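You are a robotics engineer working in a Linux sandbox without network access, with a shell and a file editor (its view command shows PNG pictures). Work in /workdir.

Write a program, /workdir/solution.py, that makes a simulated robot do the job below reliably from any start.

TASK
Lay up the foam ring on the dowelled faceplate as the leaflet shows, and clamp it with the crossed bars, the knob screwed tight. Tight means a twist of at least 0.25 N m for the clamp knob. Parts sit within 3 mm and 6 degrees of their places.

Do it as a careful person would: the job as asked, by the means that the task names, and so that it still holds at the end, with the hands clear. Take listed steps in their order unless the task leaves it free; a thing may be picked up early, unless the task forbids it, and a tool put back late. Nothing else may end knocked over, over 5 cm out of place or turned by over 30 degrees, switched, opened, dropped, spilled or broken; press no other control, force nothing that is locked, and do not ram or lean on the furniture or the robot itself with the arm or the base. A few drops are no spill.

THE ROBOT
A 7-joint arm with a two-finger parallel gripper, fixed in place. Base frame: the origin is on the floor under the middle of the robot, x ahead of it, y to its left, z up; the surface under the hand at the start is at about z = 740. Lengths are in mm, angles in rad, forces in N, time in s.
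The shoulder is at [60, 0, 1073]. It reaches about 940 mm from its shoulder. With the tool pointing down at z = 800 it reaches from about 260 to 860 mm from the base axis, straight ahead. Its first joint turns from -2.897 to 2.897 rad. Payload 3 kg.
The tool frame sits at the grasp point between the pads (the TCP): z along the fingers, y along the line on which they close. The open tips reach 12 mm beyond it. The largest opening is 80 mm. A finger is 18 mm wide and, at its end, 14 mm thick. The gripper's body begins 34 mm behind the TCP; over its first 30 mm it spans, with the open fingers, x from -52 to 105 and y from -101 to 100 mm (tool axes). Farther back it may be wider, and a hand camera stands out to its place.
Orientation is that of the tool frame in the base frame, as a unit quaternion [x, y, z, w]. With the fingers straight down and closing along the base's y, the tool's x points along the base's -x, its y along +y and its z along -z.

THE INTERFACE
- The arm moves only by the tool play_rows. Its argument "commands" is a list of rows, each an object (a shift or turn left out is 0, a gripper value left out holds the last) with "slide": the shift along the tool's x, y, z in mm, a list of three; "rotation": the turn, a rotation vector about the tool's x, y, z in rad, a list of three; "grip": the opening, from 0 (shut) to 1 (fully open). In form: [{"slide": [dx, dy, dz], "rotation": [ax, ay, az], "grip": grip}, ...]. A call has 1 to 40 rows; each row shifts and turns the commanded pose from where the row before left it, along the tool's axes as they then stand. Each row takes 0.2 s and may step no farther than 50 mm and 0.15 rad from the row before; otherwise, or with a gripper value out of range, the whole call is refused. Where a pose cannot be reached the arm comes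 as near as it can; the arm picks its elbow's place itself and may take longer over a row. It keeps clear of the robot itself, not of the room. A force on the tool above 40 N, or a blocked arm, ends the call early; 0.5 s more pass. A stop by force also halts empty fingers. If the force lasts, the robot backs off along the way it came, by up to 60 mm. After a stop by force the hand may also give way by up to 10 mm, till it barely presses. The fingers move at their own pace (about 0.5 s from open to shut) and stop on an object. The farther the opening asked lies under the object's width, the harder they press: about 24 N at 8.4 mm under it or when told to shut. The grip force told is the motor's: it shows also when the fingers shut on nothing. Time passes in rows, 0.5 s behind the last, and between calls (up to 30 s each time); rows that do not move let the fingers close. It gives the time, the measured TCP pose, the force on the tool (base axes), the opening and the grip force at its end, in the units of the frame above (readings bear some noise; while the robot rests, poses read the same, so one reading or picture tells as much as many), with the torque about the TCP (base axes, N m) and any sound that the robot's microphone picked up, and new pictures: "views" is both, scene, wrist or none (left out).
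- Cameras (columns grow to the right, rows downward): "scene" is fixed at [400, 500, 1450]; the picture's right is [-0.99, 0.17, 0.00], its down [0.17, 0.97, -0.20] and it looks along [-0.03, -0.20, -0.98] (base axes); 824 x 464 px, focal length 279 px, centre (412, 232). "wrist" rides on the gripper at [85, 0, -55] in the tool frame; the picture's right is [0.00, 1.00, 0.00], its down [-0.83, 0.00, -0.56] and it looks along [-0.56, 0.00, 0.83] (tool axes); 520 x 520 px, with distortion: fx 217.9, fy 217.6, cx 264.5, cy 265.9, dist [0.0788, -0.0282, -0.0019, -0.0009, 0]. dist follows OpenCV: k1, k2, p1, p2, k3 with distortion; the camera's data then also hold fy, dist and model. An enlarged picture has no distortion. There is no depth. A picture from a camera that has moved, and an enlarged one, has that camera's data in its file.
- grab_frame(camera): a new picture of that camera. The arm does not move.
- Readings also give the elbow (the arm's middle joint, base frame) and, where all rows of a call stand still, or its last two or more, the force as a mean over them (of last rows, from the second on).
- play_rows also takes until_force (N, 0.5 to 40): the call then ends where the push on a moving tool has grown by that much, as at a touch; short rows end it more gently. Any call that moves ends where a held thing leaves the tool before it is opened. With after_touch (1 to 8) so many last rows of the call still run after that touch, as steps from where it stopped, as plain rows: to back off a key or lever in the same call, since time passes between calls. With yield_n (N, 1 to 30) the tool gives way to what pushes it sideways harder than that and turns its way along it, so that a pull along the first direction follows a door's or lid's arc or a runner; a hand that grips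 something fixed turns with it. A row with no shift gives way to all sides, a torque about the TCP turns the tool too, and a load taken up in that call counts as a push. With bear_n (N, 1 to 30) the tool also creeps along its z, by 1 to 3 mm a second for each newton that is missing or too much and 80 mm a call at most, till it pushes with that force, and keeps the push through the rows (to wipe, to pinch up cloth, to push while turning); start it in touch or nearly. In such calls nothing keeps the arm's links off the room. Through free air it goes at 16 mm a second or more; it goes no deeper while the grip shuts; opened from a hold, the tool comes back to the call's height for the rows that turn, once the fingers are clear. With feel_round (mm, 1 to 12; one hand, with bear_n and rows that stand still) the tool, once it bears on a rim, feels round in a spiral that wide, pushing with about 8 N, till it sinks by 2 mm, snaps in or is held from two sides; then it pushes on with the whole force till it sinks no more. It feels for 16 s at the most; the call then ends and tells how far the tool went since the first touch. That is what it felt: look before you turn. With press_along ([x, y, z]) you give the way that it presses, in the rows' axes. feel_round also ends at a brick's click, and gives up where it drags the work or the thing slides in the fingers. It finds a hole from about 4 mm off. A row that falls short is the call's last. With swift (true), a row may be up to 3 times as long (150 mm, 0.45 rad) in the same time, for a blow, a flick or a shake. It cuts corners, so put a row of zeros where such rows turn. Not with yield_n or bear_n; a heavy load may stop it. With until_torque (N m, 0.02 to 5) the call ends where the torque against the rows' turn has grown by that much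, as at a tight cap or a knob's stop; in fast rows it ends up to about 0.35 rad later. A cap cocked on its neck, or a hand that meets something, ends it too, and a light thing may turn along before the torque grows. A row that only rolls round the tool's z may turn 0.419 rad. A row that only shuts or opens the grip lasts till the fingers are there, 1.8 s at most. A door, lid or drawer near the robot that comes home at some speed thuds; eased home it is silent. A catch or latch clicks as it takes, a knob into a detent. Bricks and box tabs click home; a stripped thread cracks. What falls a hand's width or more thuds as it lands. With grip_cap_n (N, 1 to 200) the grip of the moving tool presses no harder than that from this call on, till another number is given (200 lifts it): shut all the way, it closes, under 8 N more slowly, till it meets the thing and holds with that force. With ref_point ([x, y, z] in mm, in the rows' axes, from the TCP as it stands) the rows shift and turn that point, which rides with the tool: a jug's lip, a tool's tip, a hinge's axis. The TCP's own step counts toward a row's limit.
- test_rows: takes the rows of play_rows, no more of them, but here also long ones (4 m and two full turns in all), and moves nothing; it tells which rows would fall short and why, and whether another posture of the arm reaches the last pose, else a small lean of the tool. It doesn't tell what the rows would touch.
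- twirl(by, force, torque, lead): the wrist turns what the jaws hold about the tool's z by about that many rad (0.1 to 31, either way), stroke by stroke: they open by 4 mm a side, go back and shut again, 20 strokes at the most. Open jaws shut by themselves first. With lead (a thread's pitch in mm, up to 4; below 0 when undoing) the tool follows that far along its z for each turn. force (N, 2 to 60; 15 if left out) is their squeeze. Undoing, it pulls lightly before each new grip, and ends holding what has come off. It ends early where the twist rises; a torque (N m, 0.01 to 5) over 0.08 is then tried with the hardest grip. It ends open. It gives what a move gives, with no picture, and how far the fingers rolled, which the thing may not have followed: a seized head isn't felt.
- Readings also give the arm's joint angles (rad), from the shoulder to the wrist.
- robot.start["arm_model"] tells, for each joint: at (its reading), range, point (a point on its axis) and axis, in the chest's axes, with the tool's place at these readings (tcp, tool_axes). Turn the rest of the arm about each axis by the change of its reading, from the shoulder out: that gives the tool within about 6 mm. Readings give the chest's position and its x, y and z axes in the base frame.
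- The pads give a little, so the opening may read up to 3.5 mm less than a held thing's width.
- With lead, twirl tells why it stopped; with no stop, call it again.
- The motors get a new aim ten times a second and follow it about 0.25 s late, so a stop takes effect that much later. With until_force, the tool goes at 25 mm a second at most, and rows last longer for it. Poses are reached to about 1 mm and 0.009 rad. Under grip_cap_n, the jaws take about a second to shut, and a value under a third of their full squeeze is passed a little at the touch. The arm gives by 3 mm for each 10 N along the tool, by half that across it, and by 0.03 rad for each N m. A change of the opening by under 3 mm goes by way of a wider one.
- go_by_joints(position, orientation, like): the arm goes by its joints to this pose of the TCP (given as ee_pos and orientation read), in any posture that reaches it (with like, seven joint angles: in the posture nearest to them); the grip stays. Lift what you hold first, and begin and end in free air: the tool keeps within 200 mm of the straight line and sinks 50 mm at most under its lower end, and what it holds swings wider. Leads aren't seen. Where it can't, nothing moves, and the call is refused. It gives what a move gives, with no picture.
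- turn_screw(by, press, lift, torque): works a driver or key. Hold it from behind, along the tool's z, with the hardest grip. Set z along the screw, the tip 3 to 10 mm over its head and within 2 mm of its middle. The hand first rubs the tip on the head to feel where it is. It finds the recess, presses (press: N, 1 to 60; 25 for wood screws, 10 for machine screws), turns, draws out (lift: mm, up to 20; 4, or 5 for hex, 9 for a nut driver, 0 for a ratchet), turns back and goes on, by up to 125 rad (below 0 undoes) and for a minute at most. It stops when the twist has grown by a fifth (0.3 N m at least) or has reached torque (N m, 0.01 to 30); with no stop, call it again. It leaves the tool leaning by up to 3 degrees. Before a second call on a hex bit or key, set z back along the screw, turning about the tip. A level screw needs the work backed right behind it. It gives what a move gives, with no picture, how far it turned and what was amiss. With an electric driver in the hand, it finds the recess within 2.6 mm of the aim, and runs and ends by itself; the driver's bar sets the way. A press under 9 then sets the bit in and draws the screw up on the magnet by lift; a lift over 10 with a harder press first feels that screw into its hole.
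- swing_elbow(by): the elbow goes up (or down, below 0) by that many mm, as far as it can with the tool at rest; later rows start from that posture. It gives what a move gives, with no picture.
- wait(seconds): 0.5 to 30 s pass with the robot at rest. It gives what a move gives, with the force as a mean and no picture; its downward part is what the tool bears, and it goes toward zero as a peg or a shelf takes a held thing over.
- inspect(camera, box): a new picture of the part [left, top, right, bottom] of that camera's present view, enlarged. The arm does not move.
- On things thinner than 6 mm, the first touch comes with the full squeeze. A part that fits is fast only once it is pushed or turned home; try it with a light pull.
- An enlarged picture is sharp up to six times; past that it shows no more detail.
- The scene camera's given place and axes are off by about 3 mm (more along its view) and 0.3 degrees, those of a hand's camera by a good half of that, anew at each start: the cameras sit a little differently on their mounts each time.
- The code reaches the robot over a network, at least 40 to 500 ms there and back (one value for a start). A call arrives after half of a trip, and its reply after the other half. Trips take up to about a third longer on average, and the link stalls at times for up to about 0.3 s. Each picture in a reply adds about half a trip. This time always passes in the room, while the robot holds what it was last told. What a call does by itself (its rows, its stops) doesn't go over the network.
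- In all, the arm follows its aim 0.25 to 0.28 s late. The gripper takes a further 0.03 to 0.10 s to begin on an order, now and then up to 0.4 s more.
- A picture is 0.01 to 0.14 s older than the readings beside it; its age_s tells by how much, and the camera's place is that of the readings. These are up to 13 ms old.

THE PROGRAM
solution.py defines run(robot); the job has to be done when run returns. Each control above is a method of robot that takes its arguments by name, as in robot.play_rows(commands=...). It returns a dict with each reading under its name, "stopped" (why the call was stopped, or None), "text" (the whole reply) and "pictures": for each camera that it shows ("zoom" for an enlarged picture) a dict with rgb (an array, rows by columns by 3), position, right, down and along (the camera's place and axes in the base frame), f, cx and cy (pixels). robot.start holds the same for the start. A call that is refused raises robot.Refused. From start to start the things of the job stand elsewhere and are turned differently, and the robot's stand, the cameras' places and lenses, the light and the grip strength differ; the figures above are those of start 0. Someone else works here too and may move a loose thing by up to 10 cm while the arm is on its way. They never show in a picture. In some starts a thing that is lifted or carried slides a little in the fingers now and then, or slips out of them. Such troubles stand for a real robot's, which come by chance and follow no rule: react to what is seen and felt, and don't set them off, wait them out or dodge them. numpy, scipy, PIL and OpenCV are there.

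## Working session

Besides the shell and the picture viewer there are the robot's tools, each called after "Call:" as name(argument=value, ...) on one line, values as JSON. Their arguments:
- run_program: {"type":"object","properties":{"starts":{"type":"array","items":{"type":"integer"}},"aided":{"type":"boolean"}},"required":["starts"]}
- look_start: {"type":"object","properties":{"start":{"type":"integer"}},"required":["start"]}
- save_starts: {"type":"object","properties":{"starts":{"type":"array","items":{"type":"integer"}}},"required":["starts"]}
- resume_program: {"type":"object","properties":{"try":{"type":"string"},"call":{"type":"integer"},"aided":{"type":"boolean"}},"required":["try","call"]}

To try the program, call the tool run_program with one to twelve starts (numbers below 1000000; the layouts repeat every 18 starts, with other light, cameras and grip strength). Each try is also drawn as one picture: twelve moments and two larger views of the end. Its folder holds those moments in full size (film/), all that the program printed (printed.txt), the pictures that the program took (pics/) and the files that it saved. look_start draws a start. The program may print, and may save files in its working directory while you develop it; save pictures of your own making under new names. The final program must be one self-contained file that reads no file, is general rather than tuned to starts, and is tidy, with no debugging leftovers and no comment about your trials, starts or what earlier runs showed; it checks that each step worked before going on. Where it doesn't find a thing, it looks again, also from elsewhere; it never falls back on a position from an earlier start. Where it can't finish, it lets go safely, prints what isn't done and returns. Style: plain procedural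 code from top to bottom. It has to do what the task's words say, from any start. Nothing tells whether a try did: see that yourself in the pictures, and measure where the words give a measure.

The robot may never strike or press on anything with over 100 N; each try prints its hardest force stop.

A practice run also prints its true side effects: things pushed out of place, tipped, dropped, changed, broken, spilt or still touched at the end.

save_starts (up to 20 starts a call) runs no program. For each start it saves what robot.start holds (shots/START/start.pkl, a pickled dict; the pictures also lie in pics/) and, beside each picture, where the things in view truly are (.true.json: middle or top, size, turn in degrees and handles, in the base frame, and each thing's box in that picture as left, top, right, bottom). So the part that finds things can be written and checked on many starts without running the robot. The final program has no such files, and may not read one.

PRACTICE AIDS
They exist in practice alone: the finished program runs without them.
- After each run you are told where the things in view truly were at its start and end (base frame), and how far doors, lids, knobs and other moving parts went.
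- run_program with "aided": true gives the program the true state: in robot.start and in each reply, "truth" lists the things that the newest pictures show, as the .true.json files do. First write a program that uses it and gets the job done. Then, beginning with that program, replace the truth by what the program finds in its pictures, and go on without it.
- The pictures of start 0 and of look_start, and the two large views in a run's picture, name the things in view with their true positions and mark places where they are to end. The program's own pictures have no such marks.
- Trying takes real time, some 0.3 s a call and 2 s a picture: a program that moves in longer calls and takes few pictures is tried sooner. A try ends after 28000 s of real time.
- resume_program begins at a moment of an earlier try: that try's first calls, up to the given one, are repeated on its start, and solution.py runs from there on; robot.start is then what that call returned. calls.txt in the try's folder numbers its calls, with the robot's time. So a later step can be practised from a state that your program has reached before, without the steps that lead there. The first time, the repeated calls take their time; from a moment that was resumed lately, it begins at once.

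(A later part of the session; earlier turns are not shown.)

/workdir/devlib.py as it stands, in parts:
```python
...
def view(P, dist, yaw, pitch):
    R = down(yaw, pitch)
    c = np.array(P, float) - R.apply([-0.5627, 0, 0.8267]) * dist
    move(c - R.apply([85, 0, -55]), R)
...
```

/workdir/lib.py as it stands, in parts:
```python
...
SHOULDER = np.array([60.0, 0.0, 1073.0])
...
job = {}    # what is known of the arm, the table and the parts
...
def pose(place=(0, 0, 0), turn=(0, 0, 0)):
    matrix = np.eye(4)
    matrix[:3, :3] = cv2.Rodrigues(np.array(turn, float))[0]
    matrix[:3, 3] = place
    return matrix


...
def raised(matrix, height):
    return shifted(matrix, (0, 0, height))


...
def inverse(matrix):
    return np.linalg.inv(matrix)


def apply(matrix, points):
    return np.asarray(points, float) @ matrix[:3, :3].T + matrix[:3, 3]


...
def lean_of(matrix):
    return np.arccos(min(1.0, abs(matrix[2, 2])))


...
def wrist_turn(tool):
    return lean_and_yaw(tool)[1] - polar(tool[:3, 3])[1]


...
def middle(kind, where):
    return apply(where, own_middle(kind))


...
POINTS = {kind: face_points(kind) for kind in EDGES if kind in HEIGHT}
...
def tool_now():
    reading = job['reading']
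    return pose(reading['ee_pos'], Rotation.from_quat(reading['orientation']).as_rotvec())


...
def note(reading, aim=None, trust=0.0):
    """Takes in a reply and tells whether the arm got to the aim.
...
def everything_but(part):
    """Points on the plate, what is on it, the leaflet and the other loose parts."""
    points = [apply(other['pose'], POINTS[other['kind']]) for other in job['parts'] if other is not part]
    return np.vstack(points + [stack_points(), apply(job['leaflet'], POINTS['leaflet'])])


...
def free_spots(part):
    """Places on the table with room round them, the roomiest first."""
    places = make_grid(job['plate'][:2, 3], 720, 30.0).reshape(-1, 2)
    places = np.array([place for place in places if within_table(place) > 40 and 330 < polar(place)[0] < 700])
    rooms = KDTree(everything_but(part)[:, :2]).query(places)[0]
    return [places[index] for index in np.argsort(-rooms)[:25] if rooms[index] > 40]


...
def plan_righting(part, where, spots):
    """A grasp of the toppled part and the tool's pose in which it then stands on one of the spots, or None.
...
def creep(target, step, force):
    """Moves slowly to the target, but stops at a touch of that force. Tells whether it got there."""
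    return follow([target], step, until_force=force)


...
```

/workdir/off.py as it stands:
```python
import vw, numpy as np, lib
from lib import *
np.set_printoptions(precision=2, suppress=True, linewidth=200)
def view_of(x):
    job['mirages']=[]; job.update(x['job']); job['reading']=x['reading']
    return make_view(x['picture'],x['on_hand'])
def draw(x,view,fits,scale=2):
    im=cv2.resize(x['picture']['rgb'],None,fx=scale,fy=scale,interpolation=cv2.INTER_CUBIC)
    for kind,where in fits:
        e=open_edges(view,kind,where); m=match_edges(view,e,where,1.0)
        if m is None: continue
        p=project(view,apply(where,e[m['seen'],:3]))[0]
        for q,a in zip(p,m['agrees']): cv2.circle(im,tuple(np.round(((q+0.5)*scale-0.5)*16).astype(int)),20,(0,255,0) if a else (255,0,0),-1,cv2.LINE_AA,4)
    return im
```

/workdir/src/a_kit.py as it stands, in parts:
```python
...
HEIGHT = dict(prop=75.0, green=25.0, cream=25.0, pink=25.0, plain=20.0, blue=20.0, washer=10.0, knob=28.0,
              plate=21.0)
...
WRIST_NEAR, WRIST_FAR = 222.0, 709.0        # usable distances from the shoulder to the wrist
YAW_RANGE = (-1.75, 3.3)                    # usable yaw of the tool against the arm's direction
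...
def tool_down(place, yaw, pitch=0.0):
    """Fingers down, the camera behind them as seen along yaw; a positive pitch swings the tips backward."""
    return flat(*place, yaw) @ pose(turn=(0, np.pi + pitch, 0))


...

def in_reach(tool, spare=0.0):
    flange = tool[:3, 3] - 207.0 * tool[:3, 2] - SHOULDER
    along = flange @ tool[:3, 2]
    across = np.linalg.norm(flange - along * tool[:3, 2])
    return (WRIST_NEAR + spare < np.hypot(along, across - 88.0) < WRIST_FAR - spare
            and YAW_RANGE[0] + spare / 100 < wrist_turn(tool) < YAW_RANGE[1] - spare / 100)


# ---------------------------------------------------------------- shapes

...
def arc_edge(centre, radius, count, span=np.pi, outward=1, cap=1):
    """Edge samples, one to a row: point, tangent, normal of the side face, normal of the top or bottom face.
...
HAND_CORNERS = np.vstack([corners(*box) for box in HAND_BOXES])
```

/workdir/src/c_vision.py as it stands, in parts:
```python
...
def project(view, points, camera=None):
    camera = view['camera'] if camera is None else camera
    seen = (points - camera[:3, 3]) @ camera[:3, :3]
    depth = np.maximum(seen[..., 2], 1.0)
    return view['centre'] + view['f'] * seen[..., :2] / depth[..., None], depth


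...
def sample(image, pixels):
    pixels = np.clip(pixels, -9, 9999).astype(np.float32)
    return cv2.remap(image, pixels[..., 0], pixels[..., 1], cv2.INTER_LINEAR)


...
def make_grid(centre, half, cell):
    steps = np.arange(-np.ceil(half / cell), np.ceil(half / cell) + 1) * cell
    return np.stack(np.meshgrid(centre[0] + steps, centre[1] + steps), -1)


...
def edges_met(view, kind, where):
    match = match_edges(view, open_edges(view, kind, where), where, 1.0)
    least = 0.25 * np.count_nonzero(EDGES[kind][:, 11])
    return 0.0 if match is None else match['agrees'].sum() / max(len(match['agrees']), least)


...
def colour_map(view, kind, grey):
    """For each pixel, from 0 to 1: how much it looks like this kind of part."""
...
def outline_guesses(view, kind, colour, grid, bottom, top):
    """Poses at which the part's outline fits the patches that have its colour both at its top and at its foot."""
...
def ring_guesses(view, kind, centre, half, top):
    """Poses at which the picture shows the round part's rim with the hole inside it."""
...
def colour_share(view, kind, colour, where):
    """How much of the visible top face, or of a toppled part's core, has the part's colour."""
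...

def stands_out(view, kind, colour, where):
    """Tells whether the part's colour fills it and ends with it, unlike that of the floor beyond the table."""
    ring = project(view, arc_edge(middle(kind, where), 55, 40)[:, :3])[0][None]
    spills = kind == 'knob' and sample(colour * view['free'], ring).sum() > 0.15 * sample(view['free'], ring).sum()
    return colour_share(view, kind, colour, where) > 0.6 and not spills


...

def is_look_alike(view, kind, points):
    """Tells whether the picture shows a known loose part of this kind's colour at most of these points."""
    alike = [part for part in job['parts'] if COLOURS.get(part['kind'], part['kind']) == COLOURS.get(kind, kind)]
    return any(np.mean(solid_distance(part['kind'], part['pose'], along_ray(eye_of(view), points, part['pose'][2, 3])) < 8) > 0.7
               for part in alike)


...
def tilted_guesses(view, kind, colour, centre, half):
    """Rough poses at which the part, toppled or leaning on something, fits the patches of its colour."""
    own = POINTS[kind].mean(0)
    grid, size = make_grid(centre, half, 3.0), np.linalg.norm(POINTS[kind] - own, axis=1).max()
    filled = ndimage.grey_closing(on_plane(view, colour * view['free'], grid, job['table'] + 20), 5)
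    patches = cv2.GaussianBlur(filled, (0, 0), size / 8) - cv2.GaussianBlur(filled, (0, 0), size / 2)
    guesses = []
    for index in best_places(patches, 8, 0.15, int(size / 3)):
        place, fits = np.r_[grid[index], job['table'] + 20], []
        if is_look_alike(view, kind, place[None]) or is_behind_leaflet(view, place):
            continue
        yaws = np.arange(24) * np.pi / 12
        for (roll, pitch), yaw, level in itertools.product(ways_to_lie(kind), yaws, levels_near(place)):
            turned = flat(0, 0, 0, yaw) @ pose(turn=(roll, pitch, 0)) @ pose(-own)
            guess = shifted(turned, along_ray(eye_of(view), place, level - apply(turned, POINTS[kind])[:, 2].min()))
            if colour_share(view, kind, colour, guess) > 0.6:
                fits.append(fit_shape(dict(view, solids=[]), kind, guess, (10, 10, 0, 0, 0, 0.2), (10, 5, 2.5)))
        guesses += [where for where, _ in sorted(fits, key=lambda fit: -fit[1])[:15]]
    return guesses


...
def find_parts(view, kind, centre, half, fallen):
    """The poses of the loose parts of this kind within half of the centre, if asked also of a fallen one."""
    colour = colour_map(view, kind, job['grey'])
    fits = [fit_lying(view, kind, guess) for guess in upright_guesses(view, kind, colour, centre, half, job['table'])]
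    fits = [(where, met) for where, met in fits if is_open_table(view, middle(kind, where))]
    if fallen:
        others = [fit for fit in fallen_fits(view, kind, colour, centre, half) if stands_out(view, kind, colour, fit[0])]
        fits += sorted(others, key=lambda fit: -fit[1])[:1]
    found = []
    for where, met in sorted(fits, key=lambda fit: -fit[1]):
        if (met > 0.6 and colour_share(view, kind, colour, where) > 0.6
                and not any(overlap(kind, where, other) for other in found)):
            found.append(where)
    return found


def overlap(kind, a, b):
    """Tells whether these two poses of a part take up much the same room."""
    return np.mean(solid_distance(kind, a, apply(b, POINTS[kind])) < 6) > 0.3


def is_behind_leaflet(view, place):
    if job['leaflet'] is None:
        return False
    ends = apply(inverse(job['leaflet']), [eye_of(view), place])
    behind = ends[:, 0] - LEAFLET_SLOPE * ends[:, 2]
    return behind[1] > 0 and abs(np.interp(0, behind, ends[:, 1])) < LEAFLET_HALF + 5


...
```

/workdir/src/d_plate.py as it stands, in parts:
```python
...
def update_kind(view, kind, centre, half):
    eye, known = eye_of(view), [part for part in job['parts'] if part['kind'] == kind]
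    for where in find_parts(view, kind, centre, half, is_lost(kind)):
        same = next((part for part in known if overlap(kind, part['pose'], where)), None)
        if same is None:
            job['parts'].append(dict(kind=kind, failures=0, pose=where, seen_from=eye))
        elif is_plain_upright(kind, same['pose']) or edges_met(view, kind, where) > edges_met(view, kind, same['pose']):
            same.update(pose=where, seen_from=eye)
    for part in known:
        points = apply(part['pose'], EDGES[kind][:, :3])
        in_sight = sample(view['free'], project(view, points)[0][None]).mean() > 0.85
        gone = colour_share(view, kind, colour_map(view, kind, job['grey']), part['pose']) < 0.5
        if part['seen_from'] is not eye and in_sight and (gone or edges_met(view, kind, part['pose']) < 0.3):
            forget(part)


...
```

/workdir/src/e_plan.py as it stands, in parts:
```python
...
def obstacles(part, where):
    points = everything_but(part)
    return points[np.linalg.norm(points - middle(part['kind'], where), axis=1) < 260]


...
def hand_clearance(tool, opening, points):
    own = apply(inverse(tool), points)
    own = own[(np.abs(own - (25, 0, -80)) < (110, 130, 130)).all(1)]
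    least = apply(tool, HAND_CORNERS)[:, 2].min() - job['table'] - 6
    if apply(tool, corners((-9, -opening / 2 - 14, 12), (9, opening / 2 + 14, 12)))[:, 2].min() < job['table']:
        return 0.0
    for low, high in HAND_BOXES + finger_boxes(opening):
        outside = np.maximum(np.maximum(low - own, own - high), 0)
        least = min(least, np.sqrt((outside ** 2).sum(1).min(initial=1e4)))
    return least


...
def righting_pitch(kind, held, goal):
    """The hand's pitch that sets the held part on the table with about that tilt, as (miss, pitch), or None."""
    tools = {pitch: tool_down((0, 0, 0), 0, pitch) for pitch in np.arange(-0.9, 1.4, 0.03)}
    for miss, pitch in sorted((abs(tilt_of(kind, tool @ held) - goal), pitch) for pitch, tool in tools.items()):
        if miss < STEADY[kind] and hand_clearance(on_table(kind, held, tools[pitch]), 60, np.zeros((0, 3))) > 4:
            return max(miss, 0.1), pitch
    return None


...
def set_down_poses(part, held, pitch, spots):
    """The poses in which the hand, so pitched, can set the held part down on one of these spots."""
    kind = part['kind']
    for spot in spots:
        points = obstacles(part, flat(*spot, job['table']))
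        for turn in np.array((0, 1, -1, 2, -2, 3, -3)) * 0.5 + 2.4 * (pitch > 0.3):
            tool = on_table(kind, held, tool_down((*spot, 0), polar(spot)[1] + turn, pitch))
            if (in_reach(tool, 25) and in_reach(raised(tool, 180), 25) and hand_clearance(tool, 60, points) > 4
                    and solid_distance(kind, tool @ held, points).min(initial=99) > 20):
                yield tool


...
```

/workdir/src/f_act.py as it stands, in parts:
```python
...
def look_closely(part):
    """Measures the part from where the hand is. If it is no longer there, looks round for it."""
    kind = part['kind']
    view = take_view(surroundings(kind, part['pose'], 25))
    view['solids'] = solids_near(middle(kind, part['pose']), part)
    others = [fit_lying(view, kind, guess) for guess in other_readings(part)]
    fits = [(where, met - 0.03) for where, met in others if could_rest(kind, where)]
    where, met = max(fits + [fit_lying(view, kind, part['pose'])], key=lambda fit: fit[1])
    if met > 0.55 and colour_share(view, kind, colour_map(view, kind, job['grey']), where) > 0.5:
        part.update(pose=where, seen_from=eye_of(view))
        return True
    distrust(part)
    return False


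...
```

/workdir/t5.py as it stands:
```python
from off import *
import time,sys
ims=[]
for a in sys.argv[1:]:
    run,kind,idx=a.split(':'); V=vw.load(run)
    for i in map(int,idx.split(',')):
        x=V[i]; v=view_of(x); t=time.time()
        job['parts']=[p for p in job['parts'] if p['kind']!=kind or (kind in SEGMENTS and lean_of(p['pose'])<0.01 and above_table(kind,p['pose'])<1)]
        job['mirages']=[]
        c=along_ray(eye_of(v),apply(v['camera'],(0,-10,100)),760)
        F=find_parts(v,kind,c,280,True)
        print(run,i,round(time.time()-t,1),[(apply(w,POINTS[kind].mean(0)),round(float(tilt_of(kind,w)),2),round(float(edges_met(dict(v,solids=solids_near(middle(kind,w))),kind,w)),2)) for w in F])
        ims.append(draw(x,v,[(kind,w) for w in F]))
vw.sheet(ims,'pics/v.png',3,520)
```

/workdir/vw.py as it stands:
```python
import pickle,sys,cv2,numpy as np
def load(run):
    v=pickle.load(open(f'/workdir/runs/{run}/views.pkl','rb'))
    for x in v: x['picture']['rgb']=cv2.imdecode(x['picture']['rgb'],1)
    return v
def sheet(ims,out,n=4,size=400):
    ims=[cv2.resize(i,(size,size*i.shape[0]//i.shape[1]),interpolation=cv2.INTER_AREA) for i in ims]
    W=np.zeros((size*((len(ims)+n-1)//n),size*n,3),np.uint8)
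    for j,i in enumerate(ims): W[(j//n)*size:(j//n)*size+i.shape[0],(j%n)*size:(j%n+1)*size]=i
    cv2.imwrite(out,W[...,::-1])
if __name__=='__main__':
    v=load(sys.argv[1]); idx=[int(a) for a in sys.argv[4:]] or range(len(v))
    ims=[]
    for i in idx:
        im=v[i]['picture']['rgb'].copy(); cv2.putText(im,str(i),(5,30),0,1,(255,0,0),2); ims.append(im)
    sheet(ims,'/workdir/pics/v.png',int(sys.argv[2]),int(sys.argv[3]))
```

View /workdir/pics/v.png

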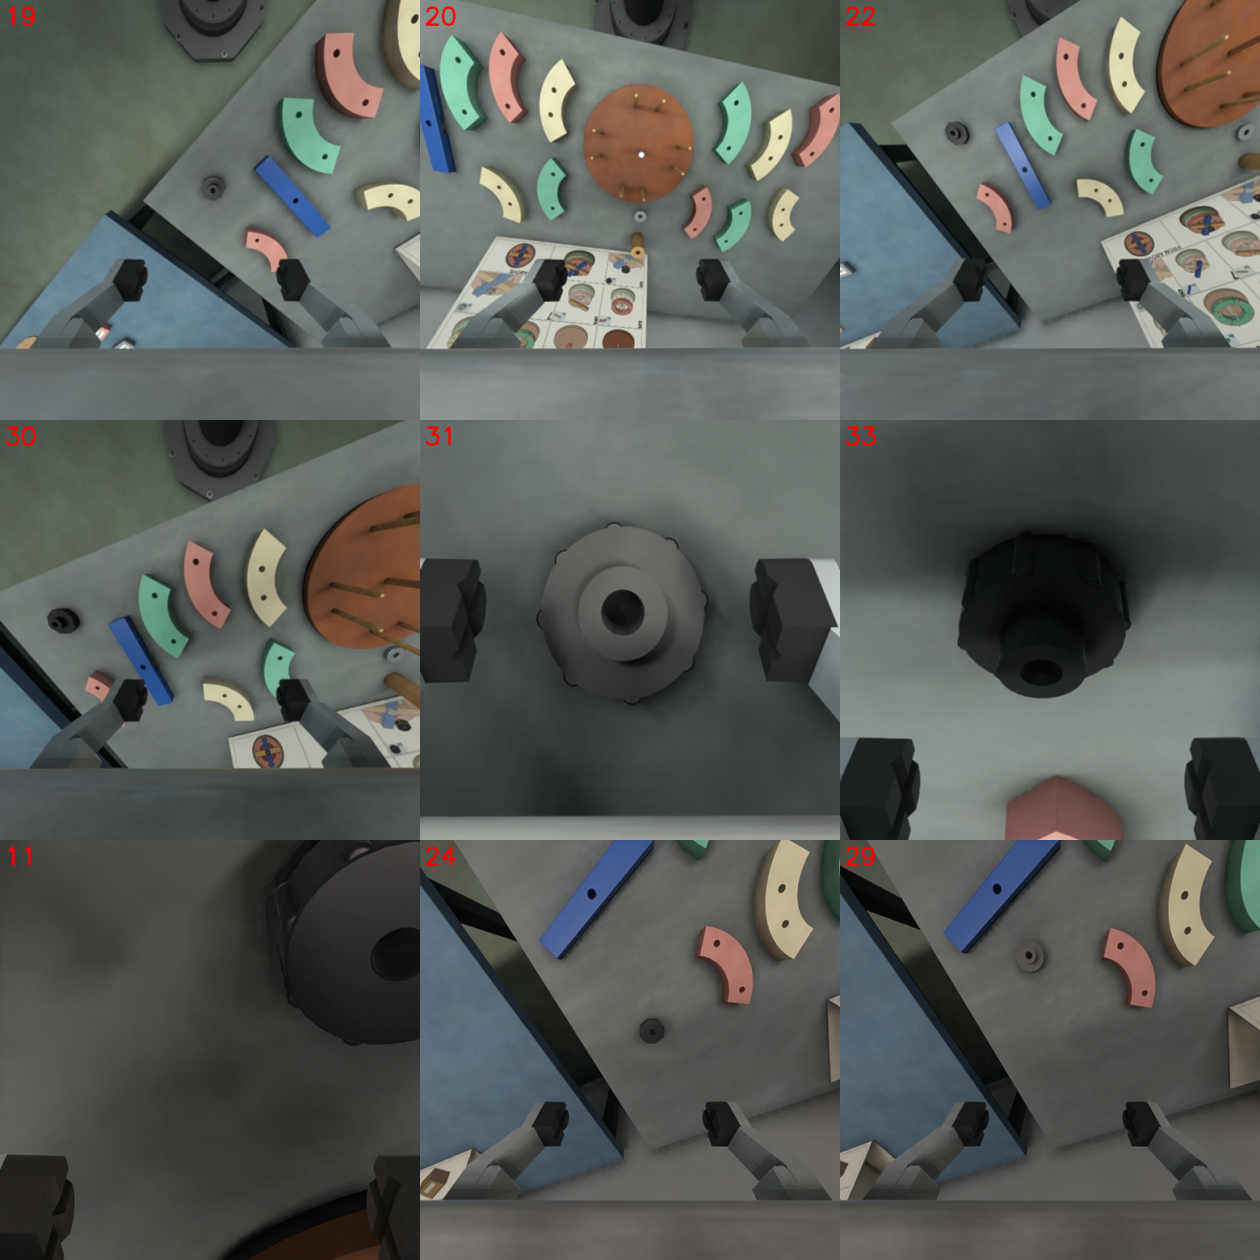

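View /workdir/runs/030_start12/film.png

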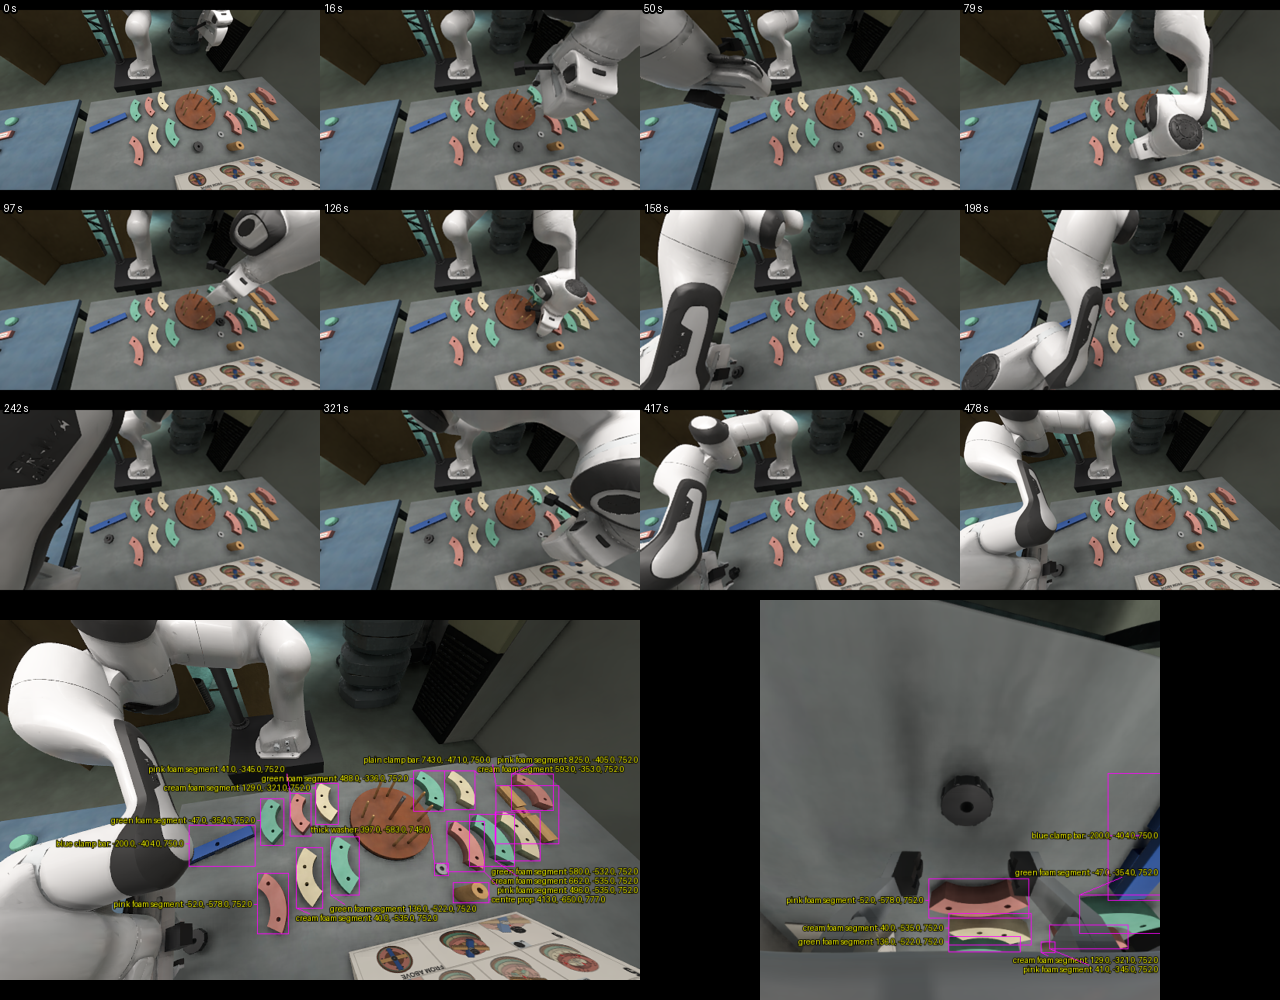

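```bash
cd /workdir; grep -E "VIEW" runs/030_start12/log.txt | awk '$1>=60 && $1<=140' | grep -v look_over; cat > t8.py <<'EOF'
from off import *
V=vw.load('030_start12')
def wrist(tool):
    fl=tool[:3,3]-207*tool[:3,2]; d=SHOULDER-fl; d-=d@tool[:3,2]*tool[:3,2]
    return fl+88*d/np.linalg.norm(d)
for i in (22,):
    x=V[i]; v=view_of(x); part=[p for p in job['parts'] if p['kind']=='knob'][0]
    g,t=plan_righting(part,part['pose'],free_spots(part))
    print(t[:3,3],lean_of(t),wrist_turn(t),t[:3,2],wrist(t), np.linalg.norm(everything_but(part)-wrist(t),axis=1).min())
for i in range(20,45):
    x=V[i]; view_of(x); t=tool_now()
    if x['by']=='first_hold': print(i,t[:3,3],lean_of(t),wrist_turn(t),t[:3,2],wrist(t), np.linalg.norm(everything_but(None)-wrist(t),axis=1).min())
EOF
python3 t8.py
```

```text
  66  157.5 VIEW 22 look_closely
  71  165.3 VIEW 23 first_hold
  82  195.5 VIEW 25 look_closely
  87  202.8 VIEW 26 first_hold
  95  215.9 VIEW 27 fell_on_pins
 116  356.1 VIEW 37 look_closely
 121  364.1 VIEW 38 first_hold
 133  417.1 VIEW 40 look_closely
 138  425.1 VIEW 41 first_hold
[-230.75 -629.66  765.39] 0.9900000000000019 2.4 [-0.77 -0.32 -0.55] [-102.85 -480.81  875.3 ] 117.6890729631757
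20 [ 429.3 -518.1  758.1] 0.10148812049580644 0.21358945635928506 [ 0.07 -0.07 -0.99] [ 364.07 -431.82  955.31] 87.68237727742799
23 [-231.8 -630.9  756.9] 0.4009877561313738 2.0693574831784 [ 0.39  0.02 -0.92] [-270.54 -560.71  967.06] 235.74608023832866
26 [-204.4 -619.4  762.6] 0.004001255257294771 1.900205105963552 [-0. -0. -1.] [-169.77 -537.66  969.27] 219.14930398675656
38 [-194.9 -494.3  758.4] 0.3973706912288267 2.8491950617440343 [ 0.27  0.28 -0.92] [-211.49 -480.55  982.29] 227.97375814021532
41 [-239.7 -631.7  762.1] 0.39810967360513916 2.4497928289017064 [ 0.35  0.16 -0.92] [-274.6  -591.18  980.58] 262.3733049937294
44 [-225.  -625.   762.4] 0.002829738540839885 2.166905119678256 [ 0.  0. -1.] [-188.84 -545.39  969.64] 227.32126342616417
```

```bash
cd /workdir; cp lib.py solution.py; cat >> solution.py <<'EOF'

def run(robot):
    job.update(robot=robot); note(robot.start)
    print(robot.start['text'][:900])
    creep(raised(job['aim'], -40), 4.0, 4)
    print(job['reading']['text'][:1200])
    robot.grab_frame(camera='scene')
EOF
```

```text
(no output)
```

Call:
resume_program(try="030_start12", call=73)

```text
start 12: the program ran to its end; ended at 175 s after 2 calls; force stops 0; side effects: blank pink3 is still touched; picture: runs/031_start12/film.png
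truly, at the start (base frame, mm): green foam segment middle [488.0, -336.0, 752.0], turned -91.0 degrees; green foam segment middle [580.0, -532.0, 752.0], turned -88.0 degrees; green foam segment middle [-47.0, -354.0, 752.0], turned 90.0 degrees; green foam segment middle [136.0, -522.0, 752.0], turned 88.0 degrees; cream foam segment middle [593.0, -353.0, 752.0], turned -96.0 degrees; cream foam segment middle [662.0, -535.0, 752.0], turned -92.0 degrees; cream foam segment middle [129.0, -321.0, 752.0], turned 92.0 degrees; cream foam segment middle [40.0, -535.0, 752.0], turned 89.0 degrees; pink foam segment middle [825.0, -405.0, 752.0], turned -86.0 degrees; pink foam segment middle [496.0, -535.0, 752.0], turned -92.0 degrees; pink foam segment middle [41.0, -345.0, 752.0], turned 91.0 degrees; pink foam segment middle [-51.0, -576.0, 752.0], turned -77.0 degrees; centre prop middle [413.0, -650.0, 777.0], turned 174.0 degrees; plain clamp bar middle [743.0, -471.0, 750.0], turned -88.0 degrees; blue clamp bar middle [-200.0, -404.0, 750.0], turned -164.0 degrees; thick washer middle [397.0, -583.0, 745.0], turned 106.0 degrees
truly, at the end (base frame, mm): green foam segment middle [488.0, -336.0, 752.0], turned -91.0 degrees; green foam segment middle [580.0, -532.0, 752.0], turned -88.0 degrees; green foam segment middle [-47.0, -354.0, 752.0], turned 90.0 degrees; green foam segment middle [136.0, -522.0, 752.0], turned 88.0 degrees; cream foam segment middle [593.0, -353.0, 752.0], turned -96.0 degrees; cream foam segment middle [662.0, -535.0, 752.0], turned -92.0 degrees; cream foam segment middle [129.0, -321.0, 752.0], turned 92.0 degrees; cream foam segment middle [40.0, -535.0, 752.0], turned 89.0 degrees; pink foam segment middle [825.0, -405.0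, 752.0], turned -86.0 degrees; pink foam segment middle [496.0, -535.0, 752.0], turned -92.0 degrees; pink foam segment middle [41.0, -345.0, 752.0], turned 91.0 degrees; pink foam segment middle [-52.0, -577.0, 753.0], turned -76.0 degrees; centre prop middle [413.0, -650.0, 777.0], turned 174.0 degrees; plain clamp bar middle [743.0, -471.0, 750.0], turned -88.0 degrees; blue clamp bar middle [-200.0, -404.0, 750.0], turned -164.0 degrees; thick washer middle [397.0, -583.0, 745.0], turned 106.0 degrees
t: 172.1
ee_pos: [-231.3, -627.9, 804.1]
orientation: [-0.174, 0.863, -0.095, -0.465]
force: [0.1, 0.6, 1.3]
mean force: [0.23, -0.25, -0.43]
ft_torque: [-0.03, -0.01, -0.01]
opening: 0.0
grip_force: 30.2
joint angles: [-0.955, 1.319, -1.016, 1.955, 0.215, -0.07, -1.874]
elbow: [185.8, -299.8, 1106.5]
joints allow a turn about the tool's z of: [4.712, -2.967]
chest position: [0.0, 0.0, 1073.0]
chest axes: [[1.0, 0.0, 0.0], [0.0, 1.0, 0.0], [0.0, 0.0, 1.0]]
t: 174.7
ee_pos: [-232.4, -633.3, 778.7]
orientation: [-0.171, 0.862, -0.1, -0.467]
force: [0.5, -0.7, 0.1]
ft_torque: [0.05, 0.0, 0.03]
opening: 0.0
grip_force: 30.0
joint angles: [-0.976, 1.389, -1.002, 1.897, 0.225, -0.073, -1.829]
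elbow: [182.6, -302.1, 1087.4]
joints allow a turn about the tool's z of: [4.712, -2.967]
the forearm leant on something, up to 44 N
chest position: [0.1, 0.2, 1073.0]
chest axes: [[1.0, 0.0, -0.0001], [0.0, 1.0, -0.0002], [0.0001, 0.0002, 1.0]]
hardest press of base, trunk or arm so far: 43 N
stops so far: 1
stopped in row 10: the arm was blocked (forearm on something outside); the commanded pose is now the measured one
```

```bash
cd /workdir; cat > t8.py <<'EOF'
from off import *
import pickle
S=pickle.load(open('shots/12/start.pkl','rb')); M=S['arm_model']; print(M)
V=vw.load('030_start12'); view_of(V[23])
tool=pose([-232.4, -633.3, 778.7],Rotation.from_quat([-0.171, 0.862, -0.1, -0.467]).as_rotvec())
for p in job['parts']:
    if p['kind']=='pink' and middle('pink',p['pose'])[0]<0:
        P=apply(p['pose'],POINTS['pink']); P=P[P[:,2]>760]; o=apply(inverse(tool),P); print(o[np.argsort(-o[:,0])[:12]]); print(o[::25])
q=[-0.976, 1.389, -1.002, 1.897, 0.225, -0.073, -1.829]
T=np.eye(4)
for j,a in zip(M['joints'],q):
    print('joint pt',apply(T,j['point'])+(0,0,1073), apply(inverse(tool),apply(T,j['point'])+(0,0,1073)), T[:3,:3]@j['axis'])
    T=T@pose(j['point'],np.array(j['axis'])*(a-j['at']))@pose(-np.array(j['point']))
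print(apply(T,M['tcp'])+(0,0,1073))
EOF
python3 t8.py
```

```text
{'at': [-0.29164, -0.5147, -0.16406, 2.73249, -0.10123, 0.92031, -0.37298], 'range': [[-2.86234, 2.86234], [-1.72788, 1.72788], [-2.86234, 2.86234], [0.10472, 3.03687], [-2.86234, 2.86234], [-0.57596, 3.12414], [-3.64774, 2.07694]], 'point': [[60.0, 0.0, 0.0], [60.0, 0.0, 0.0], [-89.0, 44.7, 275.1], [-25.0, 11.5, 315.1], [302.8, -125.9, 147.9], [302.8, -125.9, 147.9], [384.7, -158.0, 40.9]], 'axis': [[0.0, 0.0, 1.0], [0.2876, 0.9578, 0.0], [-0.4714, 0.1416, 0.8705], [0.4198, 0.904, 0.0804], [0.741, -0.2903, -0.6055], [0.3647, 0.9311, 0.0], [0.0, -0.0001, -1.0]], 'slides': [False, False, False, False, False, False, False], 'tcp': [384.7, -158.0, -59.1], 'tool_axes': [[-1.0, 0.0003, 0.0], [0.0003, 1.0, -0.0001], [0.0, -0.0001, -1.0]]}
[[ -96.27  -58.31 -123.21]
 [ -96.83  -53.65 -124.19]
 [ -97.06  -60.31 -124.39]
 [ -97.86  -62.3  -125.57]
 [ -98.42  -51.06 -126.7 ]
 [ -98.66  -64.3  -126.75]
 [ -99.45  -66.3  -127.94]
 [ -99.92  -48.28 -129.08]
 [-100.25  -68.3  -129.12]
 [-100.93  -61.37 -130.33]
 [-101.05  -70.29 -130.3 ]
 [-101.32  -45.34 -131.31]]
[[-100.93  -61.37 -130.33]
 [-110.81  -48.23 -145.88]
 [-120.82   21.46 -162.94]
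 [-112.82  -78.71 -148.26]
 [-127.76   18.82 -173.57]
 [-108.61    2.51 -143.66]
 [-108.64  -61.64 -142.21]
 [-112.19   44.59 -150.16]
 [-114.79   26.88 -153.75]]Traceback (most recent call last):
  File "/workdir/t8.py", line 11, in <module>
    for j,a in zip(M['joints'],q):
                   ~^^^^^^^^^^
KeyError: 'joints'
```

```bash
cd /workdir; ls runs/031_start12/pics runs/031_start12/film | head -20; cp runs/031_start12/film/$(ls runs/031_start12/film | tail -1) pics/v.png
```

```text
runs/031_start12/film:
00_0s.png
01_16s.png
02_34s.png
03_50s.png
04_67s.png
05_83s.png
06_102s.png
07_117s.png
08_133s.png
09_156s.png
10_175s.png
11_175s.png

runs/031_start12/pics:
097_scene.json
097_scene.png
```

View /workdir/pics/v.png

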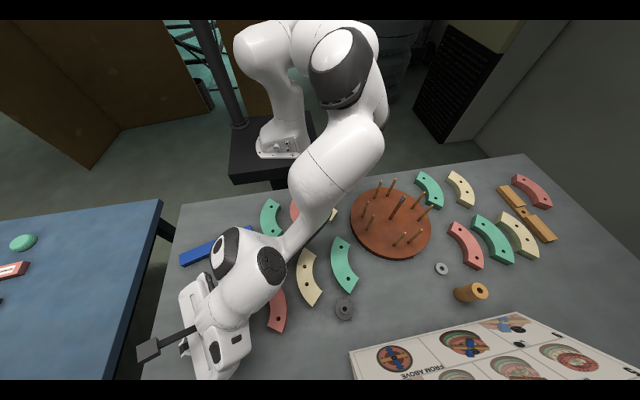

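```bash
cd /workdir; cat > t8.py <<'EOF'
from off import *
import pickle
S=pickle.load(open('shots/12/start.pkl','rb')); M=S['arm_model']
V=vw.load('030_start12'); view_of(V[23])
tool=pose([-232.4, -633.3, 778.7],Rotation.from_quat([-0.171, 0.862, -0.1, -0.467]).as_rotvec())
q=[-0.976, 1.389, -1.002, 1.897, 0.225, -0.073, -1.829]
T=np.eye(4)
for pt,ax,at,a in zip(M['point'],M['axis'],M['at'],q):
    w=apply(T,pt)+(0,0,1073)
    print('joint pt',w, apply(inverse(tool),w), T[:3,:3]@ax, tool[:3,:3].T@T[:3,:3]@ax)
    T=T@pose(pt,np.array(ax)*(a-at))@pose(-np.array(pt))
print(apply(T,M['tcp'])+(0,0,1073))
EOF
python3 t8.py; grep -hE "pick prop True|STAND|creep False" runs/02[567]*/log.txt | grep -A2 "pick prop True lean [01].[1-9]" | cut -c1-150 | head -40; python3 - <<'EOF'
import cv2
a=cv2.imread('/workdir/runs/031_start12/pics/097_scene.png'); print(a.shape)
cv2.imwrite('/workdir/pics/v.png',cv2.resize(a[150:464,150:520],None,fx=3,fy=3,interpolation=cv2.INTER_CUBIC))
EOF
```

```text
joint pt [  60.    0. 1073.] [ -28.4   466.42 -595.68] [0. 0. 1.] [ 0.84 -0.01 -0.54]
joint pt [  60.    0. 1073.] [ -28.4   466.42 -595.68] [0.83 0.56 0.  ] [-0.53  0.19 -0.82]
joint pt [ 234.13 -257.49 1130.09] [ -16.69  160.83 -675.43] [ 0.55 -0.81  0.18] [ 0.04 -0.97 -0.25]
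joint pt [ 181.09 -303.   1086.34] [ -17.42  140.02 -595.66] [ 0.53  0.18 -0.83] [-1.   -0.03 -0.02]
joint pt [ -94.72 -482.08  871.53] [ -22.16   84.76 -206.8 ] [-0.79 -0.26 -0.56] [-0.02  0.07  1.  ]
joint pt [ -94.72 -482.08  871.53] [ -22.16   84.76 -206.8 ] [ 0.59 -0.04 -0.81] [-0.97 -0.26 -0.  ]
joint pt [-155.5  -600.49  833.18] [  0.23  -0.3  -99.79] [-0.77 -0.33 -0.54] [-0. -0.  1.]
[-232.52 -633.68  778.72]
  28   64.4 pick prop True lean 0.12 turn -0.95 r 803
  50  105.7 pick prop True lean 0.97 turn 3.01 r 835
  54  119.8 creep False z 803.0 err [0.56 0.24 3.38] rot [ 3.25 -1.43  0.06] F [-0.3, 0.2, 0.9]
  60  128.6 stand_up STAND UP tilt 1.57 True
--
  49  106.5 pick prop True lean 1.47 turn -0.90 r 614
  53  120.3 creep False z 802.9 err [-1.    1.18  4.02] rot [-2.66  6.66 -4.06] F [-0.4, -0.1, 0.5]
  59  131.7 stand_up STAND UP tilt 1.57 True
--
  49  108.8 pick prop True lean 1.47 turn 0.59 r 666
  53  124.2 creep False z 802.5 err [-0.48 -0.88  3.53] rot [ 0.91  7.77 -1.1 ] F [-0.6, -0.2, 0.9]
  59  135.5 stand_up STAND UP tilt 1.57 True
--
 115  287.6 pick prop True lean 1.44 turn -1.04 r 781
 121  310.9 creep False z 758.5 err [0.3  1.38 4.82] rot [-2.57 -0.44 -5.86] F [-0.6, -0.1, 0.7]
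 127  319.3 stand_up STAND UP tilt 1.51 True
--
  50  121.8 pick prop True lean 1.51 turn 1.14 r 757
  54  136.4 creep False z 803.7 err [1.1  2.42 4.44] rot [3.88 0.62 0.97] F [0.3, 0.7, -0.1]
  60  149.0 stand_up STAND UP tilt 1.57 True
--
  96  239.1 pick prop True lean 1.43 turn -0.68 r 587
 102  263.6 creep False z 757.4 err [-1.06  0.11  4.48] rot [-3.23 -2.25 -4.52] F [-0.1, -0.9, -0.2]
 108  272.5 stand_up STAND UP tilt 1.52 True
--
 117  290.2 pick prop True lean 1.36 turn -0.58 r 678
 123  300.5 stand_up STAND UP tilt 1.56 True
 128  318.1 stand_up STAND UP tilt 1.42 True
--
 137  340.2 pick prop True lean 1.38 turn -0.58 r 675
 140  353.5 creep False z 812.7 err [-0.1   0.02  3.75] rot [-5.7   3.78  5.12] F [-0.1, -0.2, 0.3]
 146  365.9 stand_up STAND UP tilt 1.56 True
  30   74.1 pick prop True lean 0.12 turn -0.78 r 794
  52  118.0 pick prop True lean 1.37 turn -1.59 r 790
  56  134.4 creep False z 801.2 err [ 0.95 -1.24  3.53] rot [ 2.2  -0.89 -0.49] F [0.7, 1.2, 0.4]
  62  146.2 stand_up STAND UP tilt 1.57 True
--
  84  219.4 pick prop True lean 1.57 turn 1.06 r 721
  88  233.3 creep False z 763.3 err [-0.44 -0.02  3.36] rot [ 0.   -0.    1.32] F [-0.4, 0.8, 1.8]
  93  238.8 stand_up STAND UP tilt 1.57 True
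(464, 824, 3)
```

View /workdir/pics/v.png

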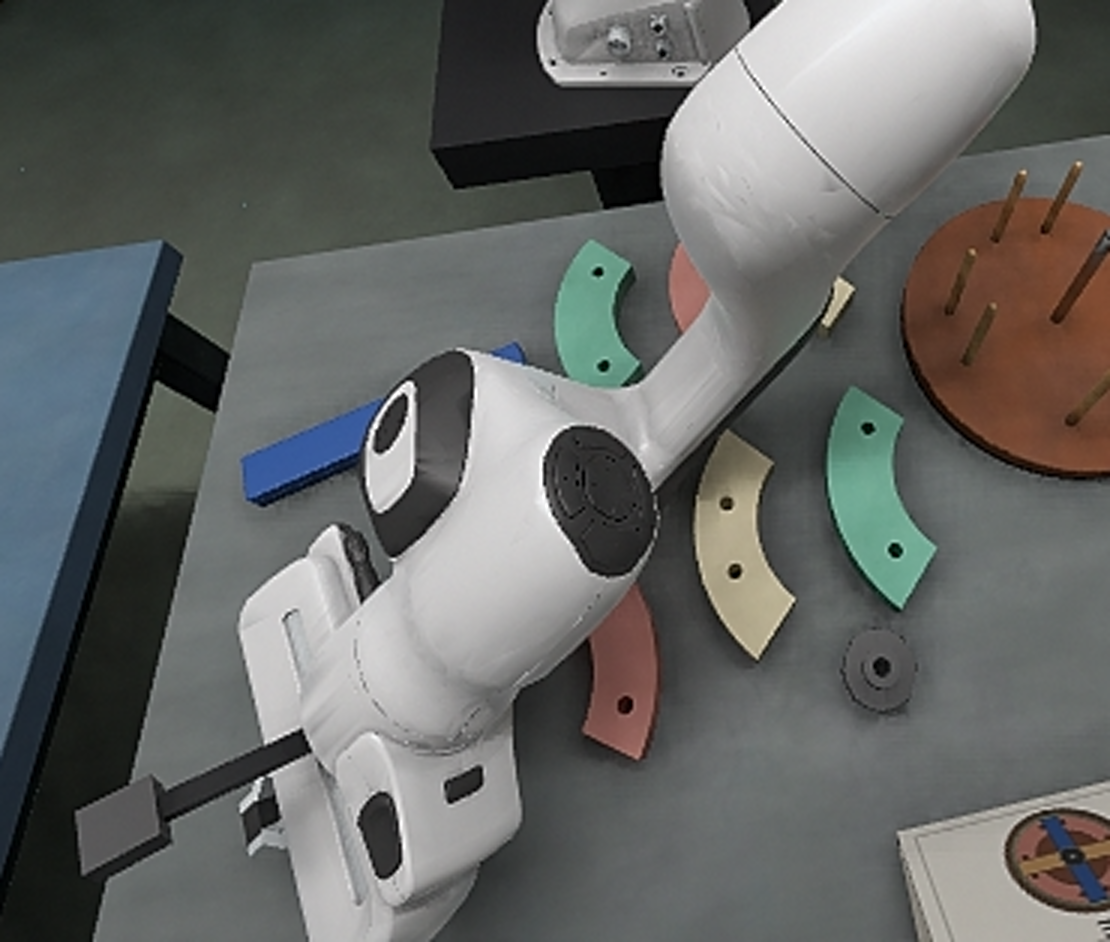

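```bash
cd /workdir; python3 - <<'EOF'
def sub(f,a,b):
    s=open(f).read(); assert s.count(a)==1,(f,a,s.count(a)); open(f,'w').write(s.replace(a,b))
s=open('src/a_kit.py').read()
a=s.index('def in_reach'); b=s.index('# ---------------------------------------------------------------- shapes')
s=s[:a]+'''def wrist_of(tool):
    """The middle of the wrist, and that of the forearm's end, which stands out beside it."""
    behind = tool[:3, 3] - 207.0 * tool[:3, 2]
    inward = SHOULDER - behind - (SHOULDER - behind) @ tool[:3, 2] * tool[:3, 2]
    x, y, _ = inward @ tool[:3, :3] / np.linalg.norm(inward)
    return apply(tool, [(88 * x, 88 * y, -207), (88 * x - 85 * y, 88 * y + 85 * x, -207)])


def in_reach(tool, spare=0.0):
    return (WRIST_NEAR + spare < np.linalg.norm(wrist_of(tool)[0] - SHOULDER) < WRIST_FAR - spare
            and YAW_RANGE[0] + spare / 100 < wrist_turn(tool) < YAW_RANGE[1] - spare / 100)


'''+s[b:]
open('src/a_kit.py','w').write(s)
sub('src/e_plan.py',"axis=1) < 260]","axis=1) < 340]")
sub('src/e_plan.py',"""    least = apply(tool, HAND_CORNERS)[:, 2].min() - job['table'] - 6
""","""    forearm = wrist_of(tool)[1]
    least = min(apply(tool, HAND_CORNERS)[:, 2].min() - job['table'] - 6,
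                np.linalg.norm(points - forearm, axis=1).min(initial=forearm[2] - job['table']) - 58)
""")
sub('src/e_plan.py',"""    tools = {pitch: tool_down((0, 0, 0), 0, pitch) for pitch in np.arange(-0.9, 1.4, 0.03)}
""","""    tools = {pitch: tool_down((600, 0, 0), np.pi * (pitch > 0), pitch) for pitch in np.arange(-0.9, 1.4, 0.03)}
""")
sub('src/e_plan.py',"np.array((0, 1, -1, 2, -2, 3, -3)) * 0.5 + 2.4 * (pitch > 0.3)","np.array((0, -1, 1, -2, 2, -3, 3, -4)) * 0.5 + 2.9 * (pitch > 0.3)")
# glossy knob
s=open('src/c_vision.py').read()
a=s.index('def stands_out'); b=s.index('def is_look_alike')
s=s[:a]+'''def looks_right(view, kind, colour, where, least=0.6):
    """Tells whether the part's colour fills it. The glossy knob may mirror the light; then its edges must tell."""
    return colour_share(view, kind, colour, where) > least or kind == 'knob' and edges_met(view, kind, where) > 0.75


def is_in_dark_stretch(view, colour, place):
    """Tells whether the knob's colour goes on round this place, as on the floor beyond the table."""
    ring = project(view, arc_edge(place, 55, 40)[:, :3])[0][None]
    return sample(colour * view['free'], ring).sum() > 0.15 * sample(view['free'], ring).sum()


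def upright_guesses(view, kind, colour, centre, half, level):
    """Rough poses of parts of this kind that stand upright at that level."""
    guesses, top = [], level + HEIGHT[kind]
    if kind in ('washer', 'knob'):
        guesses += ring_guesses(view, kind, centre, half, top)
    if kind != 'washer':
        guesses += outline_guesses(view, kind, colour, make_grid(centre, half, 3.0), level, top)
    return guesses


'''+s[b:]
open('src/c_vision.py','w').write(s)
sub('src/c_vision.py',"""        if is_look_alike(view, kind, place[None]) or is_behind_leaflet(view, place):
""","""        if (is_look_alike(view, kind, place[None]) or is_behind_leaflet(view, place)
                or kind == 'knob' and is_in_dark_stretch(view, colour, place)):
""")
sub('src/c_vision.py',"if stands_out(view, kind, colour, fit[0])]","if looks_right(view, kind, colour, fit[0])]")
sub('src/c_vision.py',"""        if (met > 0.6 and colour_share(view, kind, colour, where) > 0.6
                and not any(overlap(kind, where, other) for other in found)):
""","""        if met > 0.6 and looks_right(view, kind, colour, where) and not any(overlap(kind, where, b) for b in found):
""")
sub('src/d_plate.py',"gone = colour_share(view, kind, colour_map(view, kind, job['grey']), part['pose']) < 0.5","gone = not looks_right(view, kind, colour_map(view, kind, job['grey']), part['pose'], 0.5)")
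sub('src/f_act.py',"colour_share(view, kind, colour_map(view, kind, job['grey']), where) > 0.5:","looks_right(view, kind, colour_map(view, kind, job['grey']), where, 0.5):")
EOF
sh mk.sh; python3 t5.py 029_start10:knob:4,8,10,11,13,19,29,30,33 030_start1:knob:19,20,22,23,24,32,34 030_start12:knob:24,29,30,31
```

```text
029_start10 4 15.6 [(array([521.48, 487.76, 754.47]), 3.14, 0.86)]
029_start10 8 8.6 [(array([-27.47, 681.33, 762.63]), 1.57, 0.71)]
029_start10 10 10.0 [(array([-27.42, 682.54, 762.63]), 1.57, 0.83)]
029_start10 11 9.2 []
029_start10 13 11.8 []
029_start10 19 10.2 []
029_start10 29 8.2 []
029_start10 30 10.7 [(array([-27.86, 682.02, 762.63]), 1.57, 0.98)]
029_start10 33 7.6 []
030_start1 19 5.8 [(array([658.42,  -6.38, 754.34]), 3.14, 0.79)]
030_start1 20 3.1 []
030_start1 22 5.8 [(array([658.54,  -6.4 , 754.34]), 3.14, 0.84)]
030_start1 23 5.4 []
030_start1 24 4.9 []
030_start1 32 7.1 []
030_start1 34 8.5 [(array([656.31,  -3.34, 758.24]), 0.8, 0.77)]
030_start12 24 6.9 [(array([-204.01, -619.66,  754.85]), 0.0, 0.89)]
030_start12 29 7.4 [(array([-195.2 , -494.6 ,  754.85]), 0.0, 0.81)]
030_start12 30 7.7 [(array([-195.3 , -494.66,  754.85]), 0.0, 0.81)]
030_start12 31 3.6 []
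```

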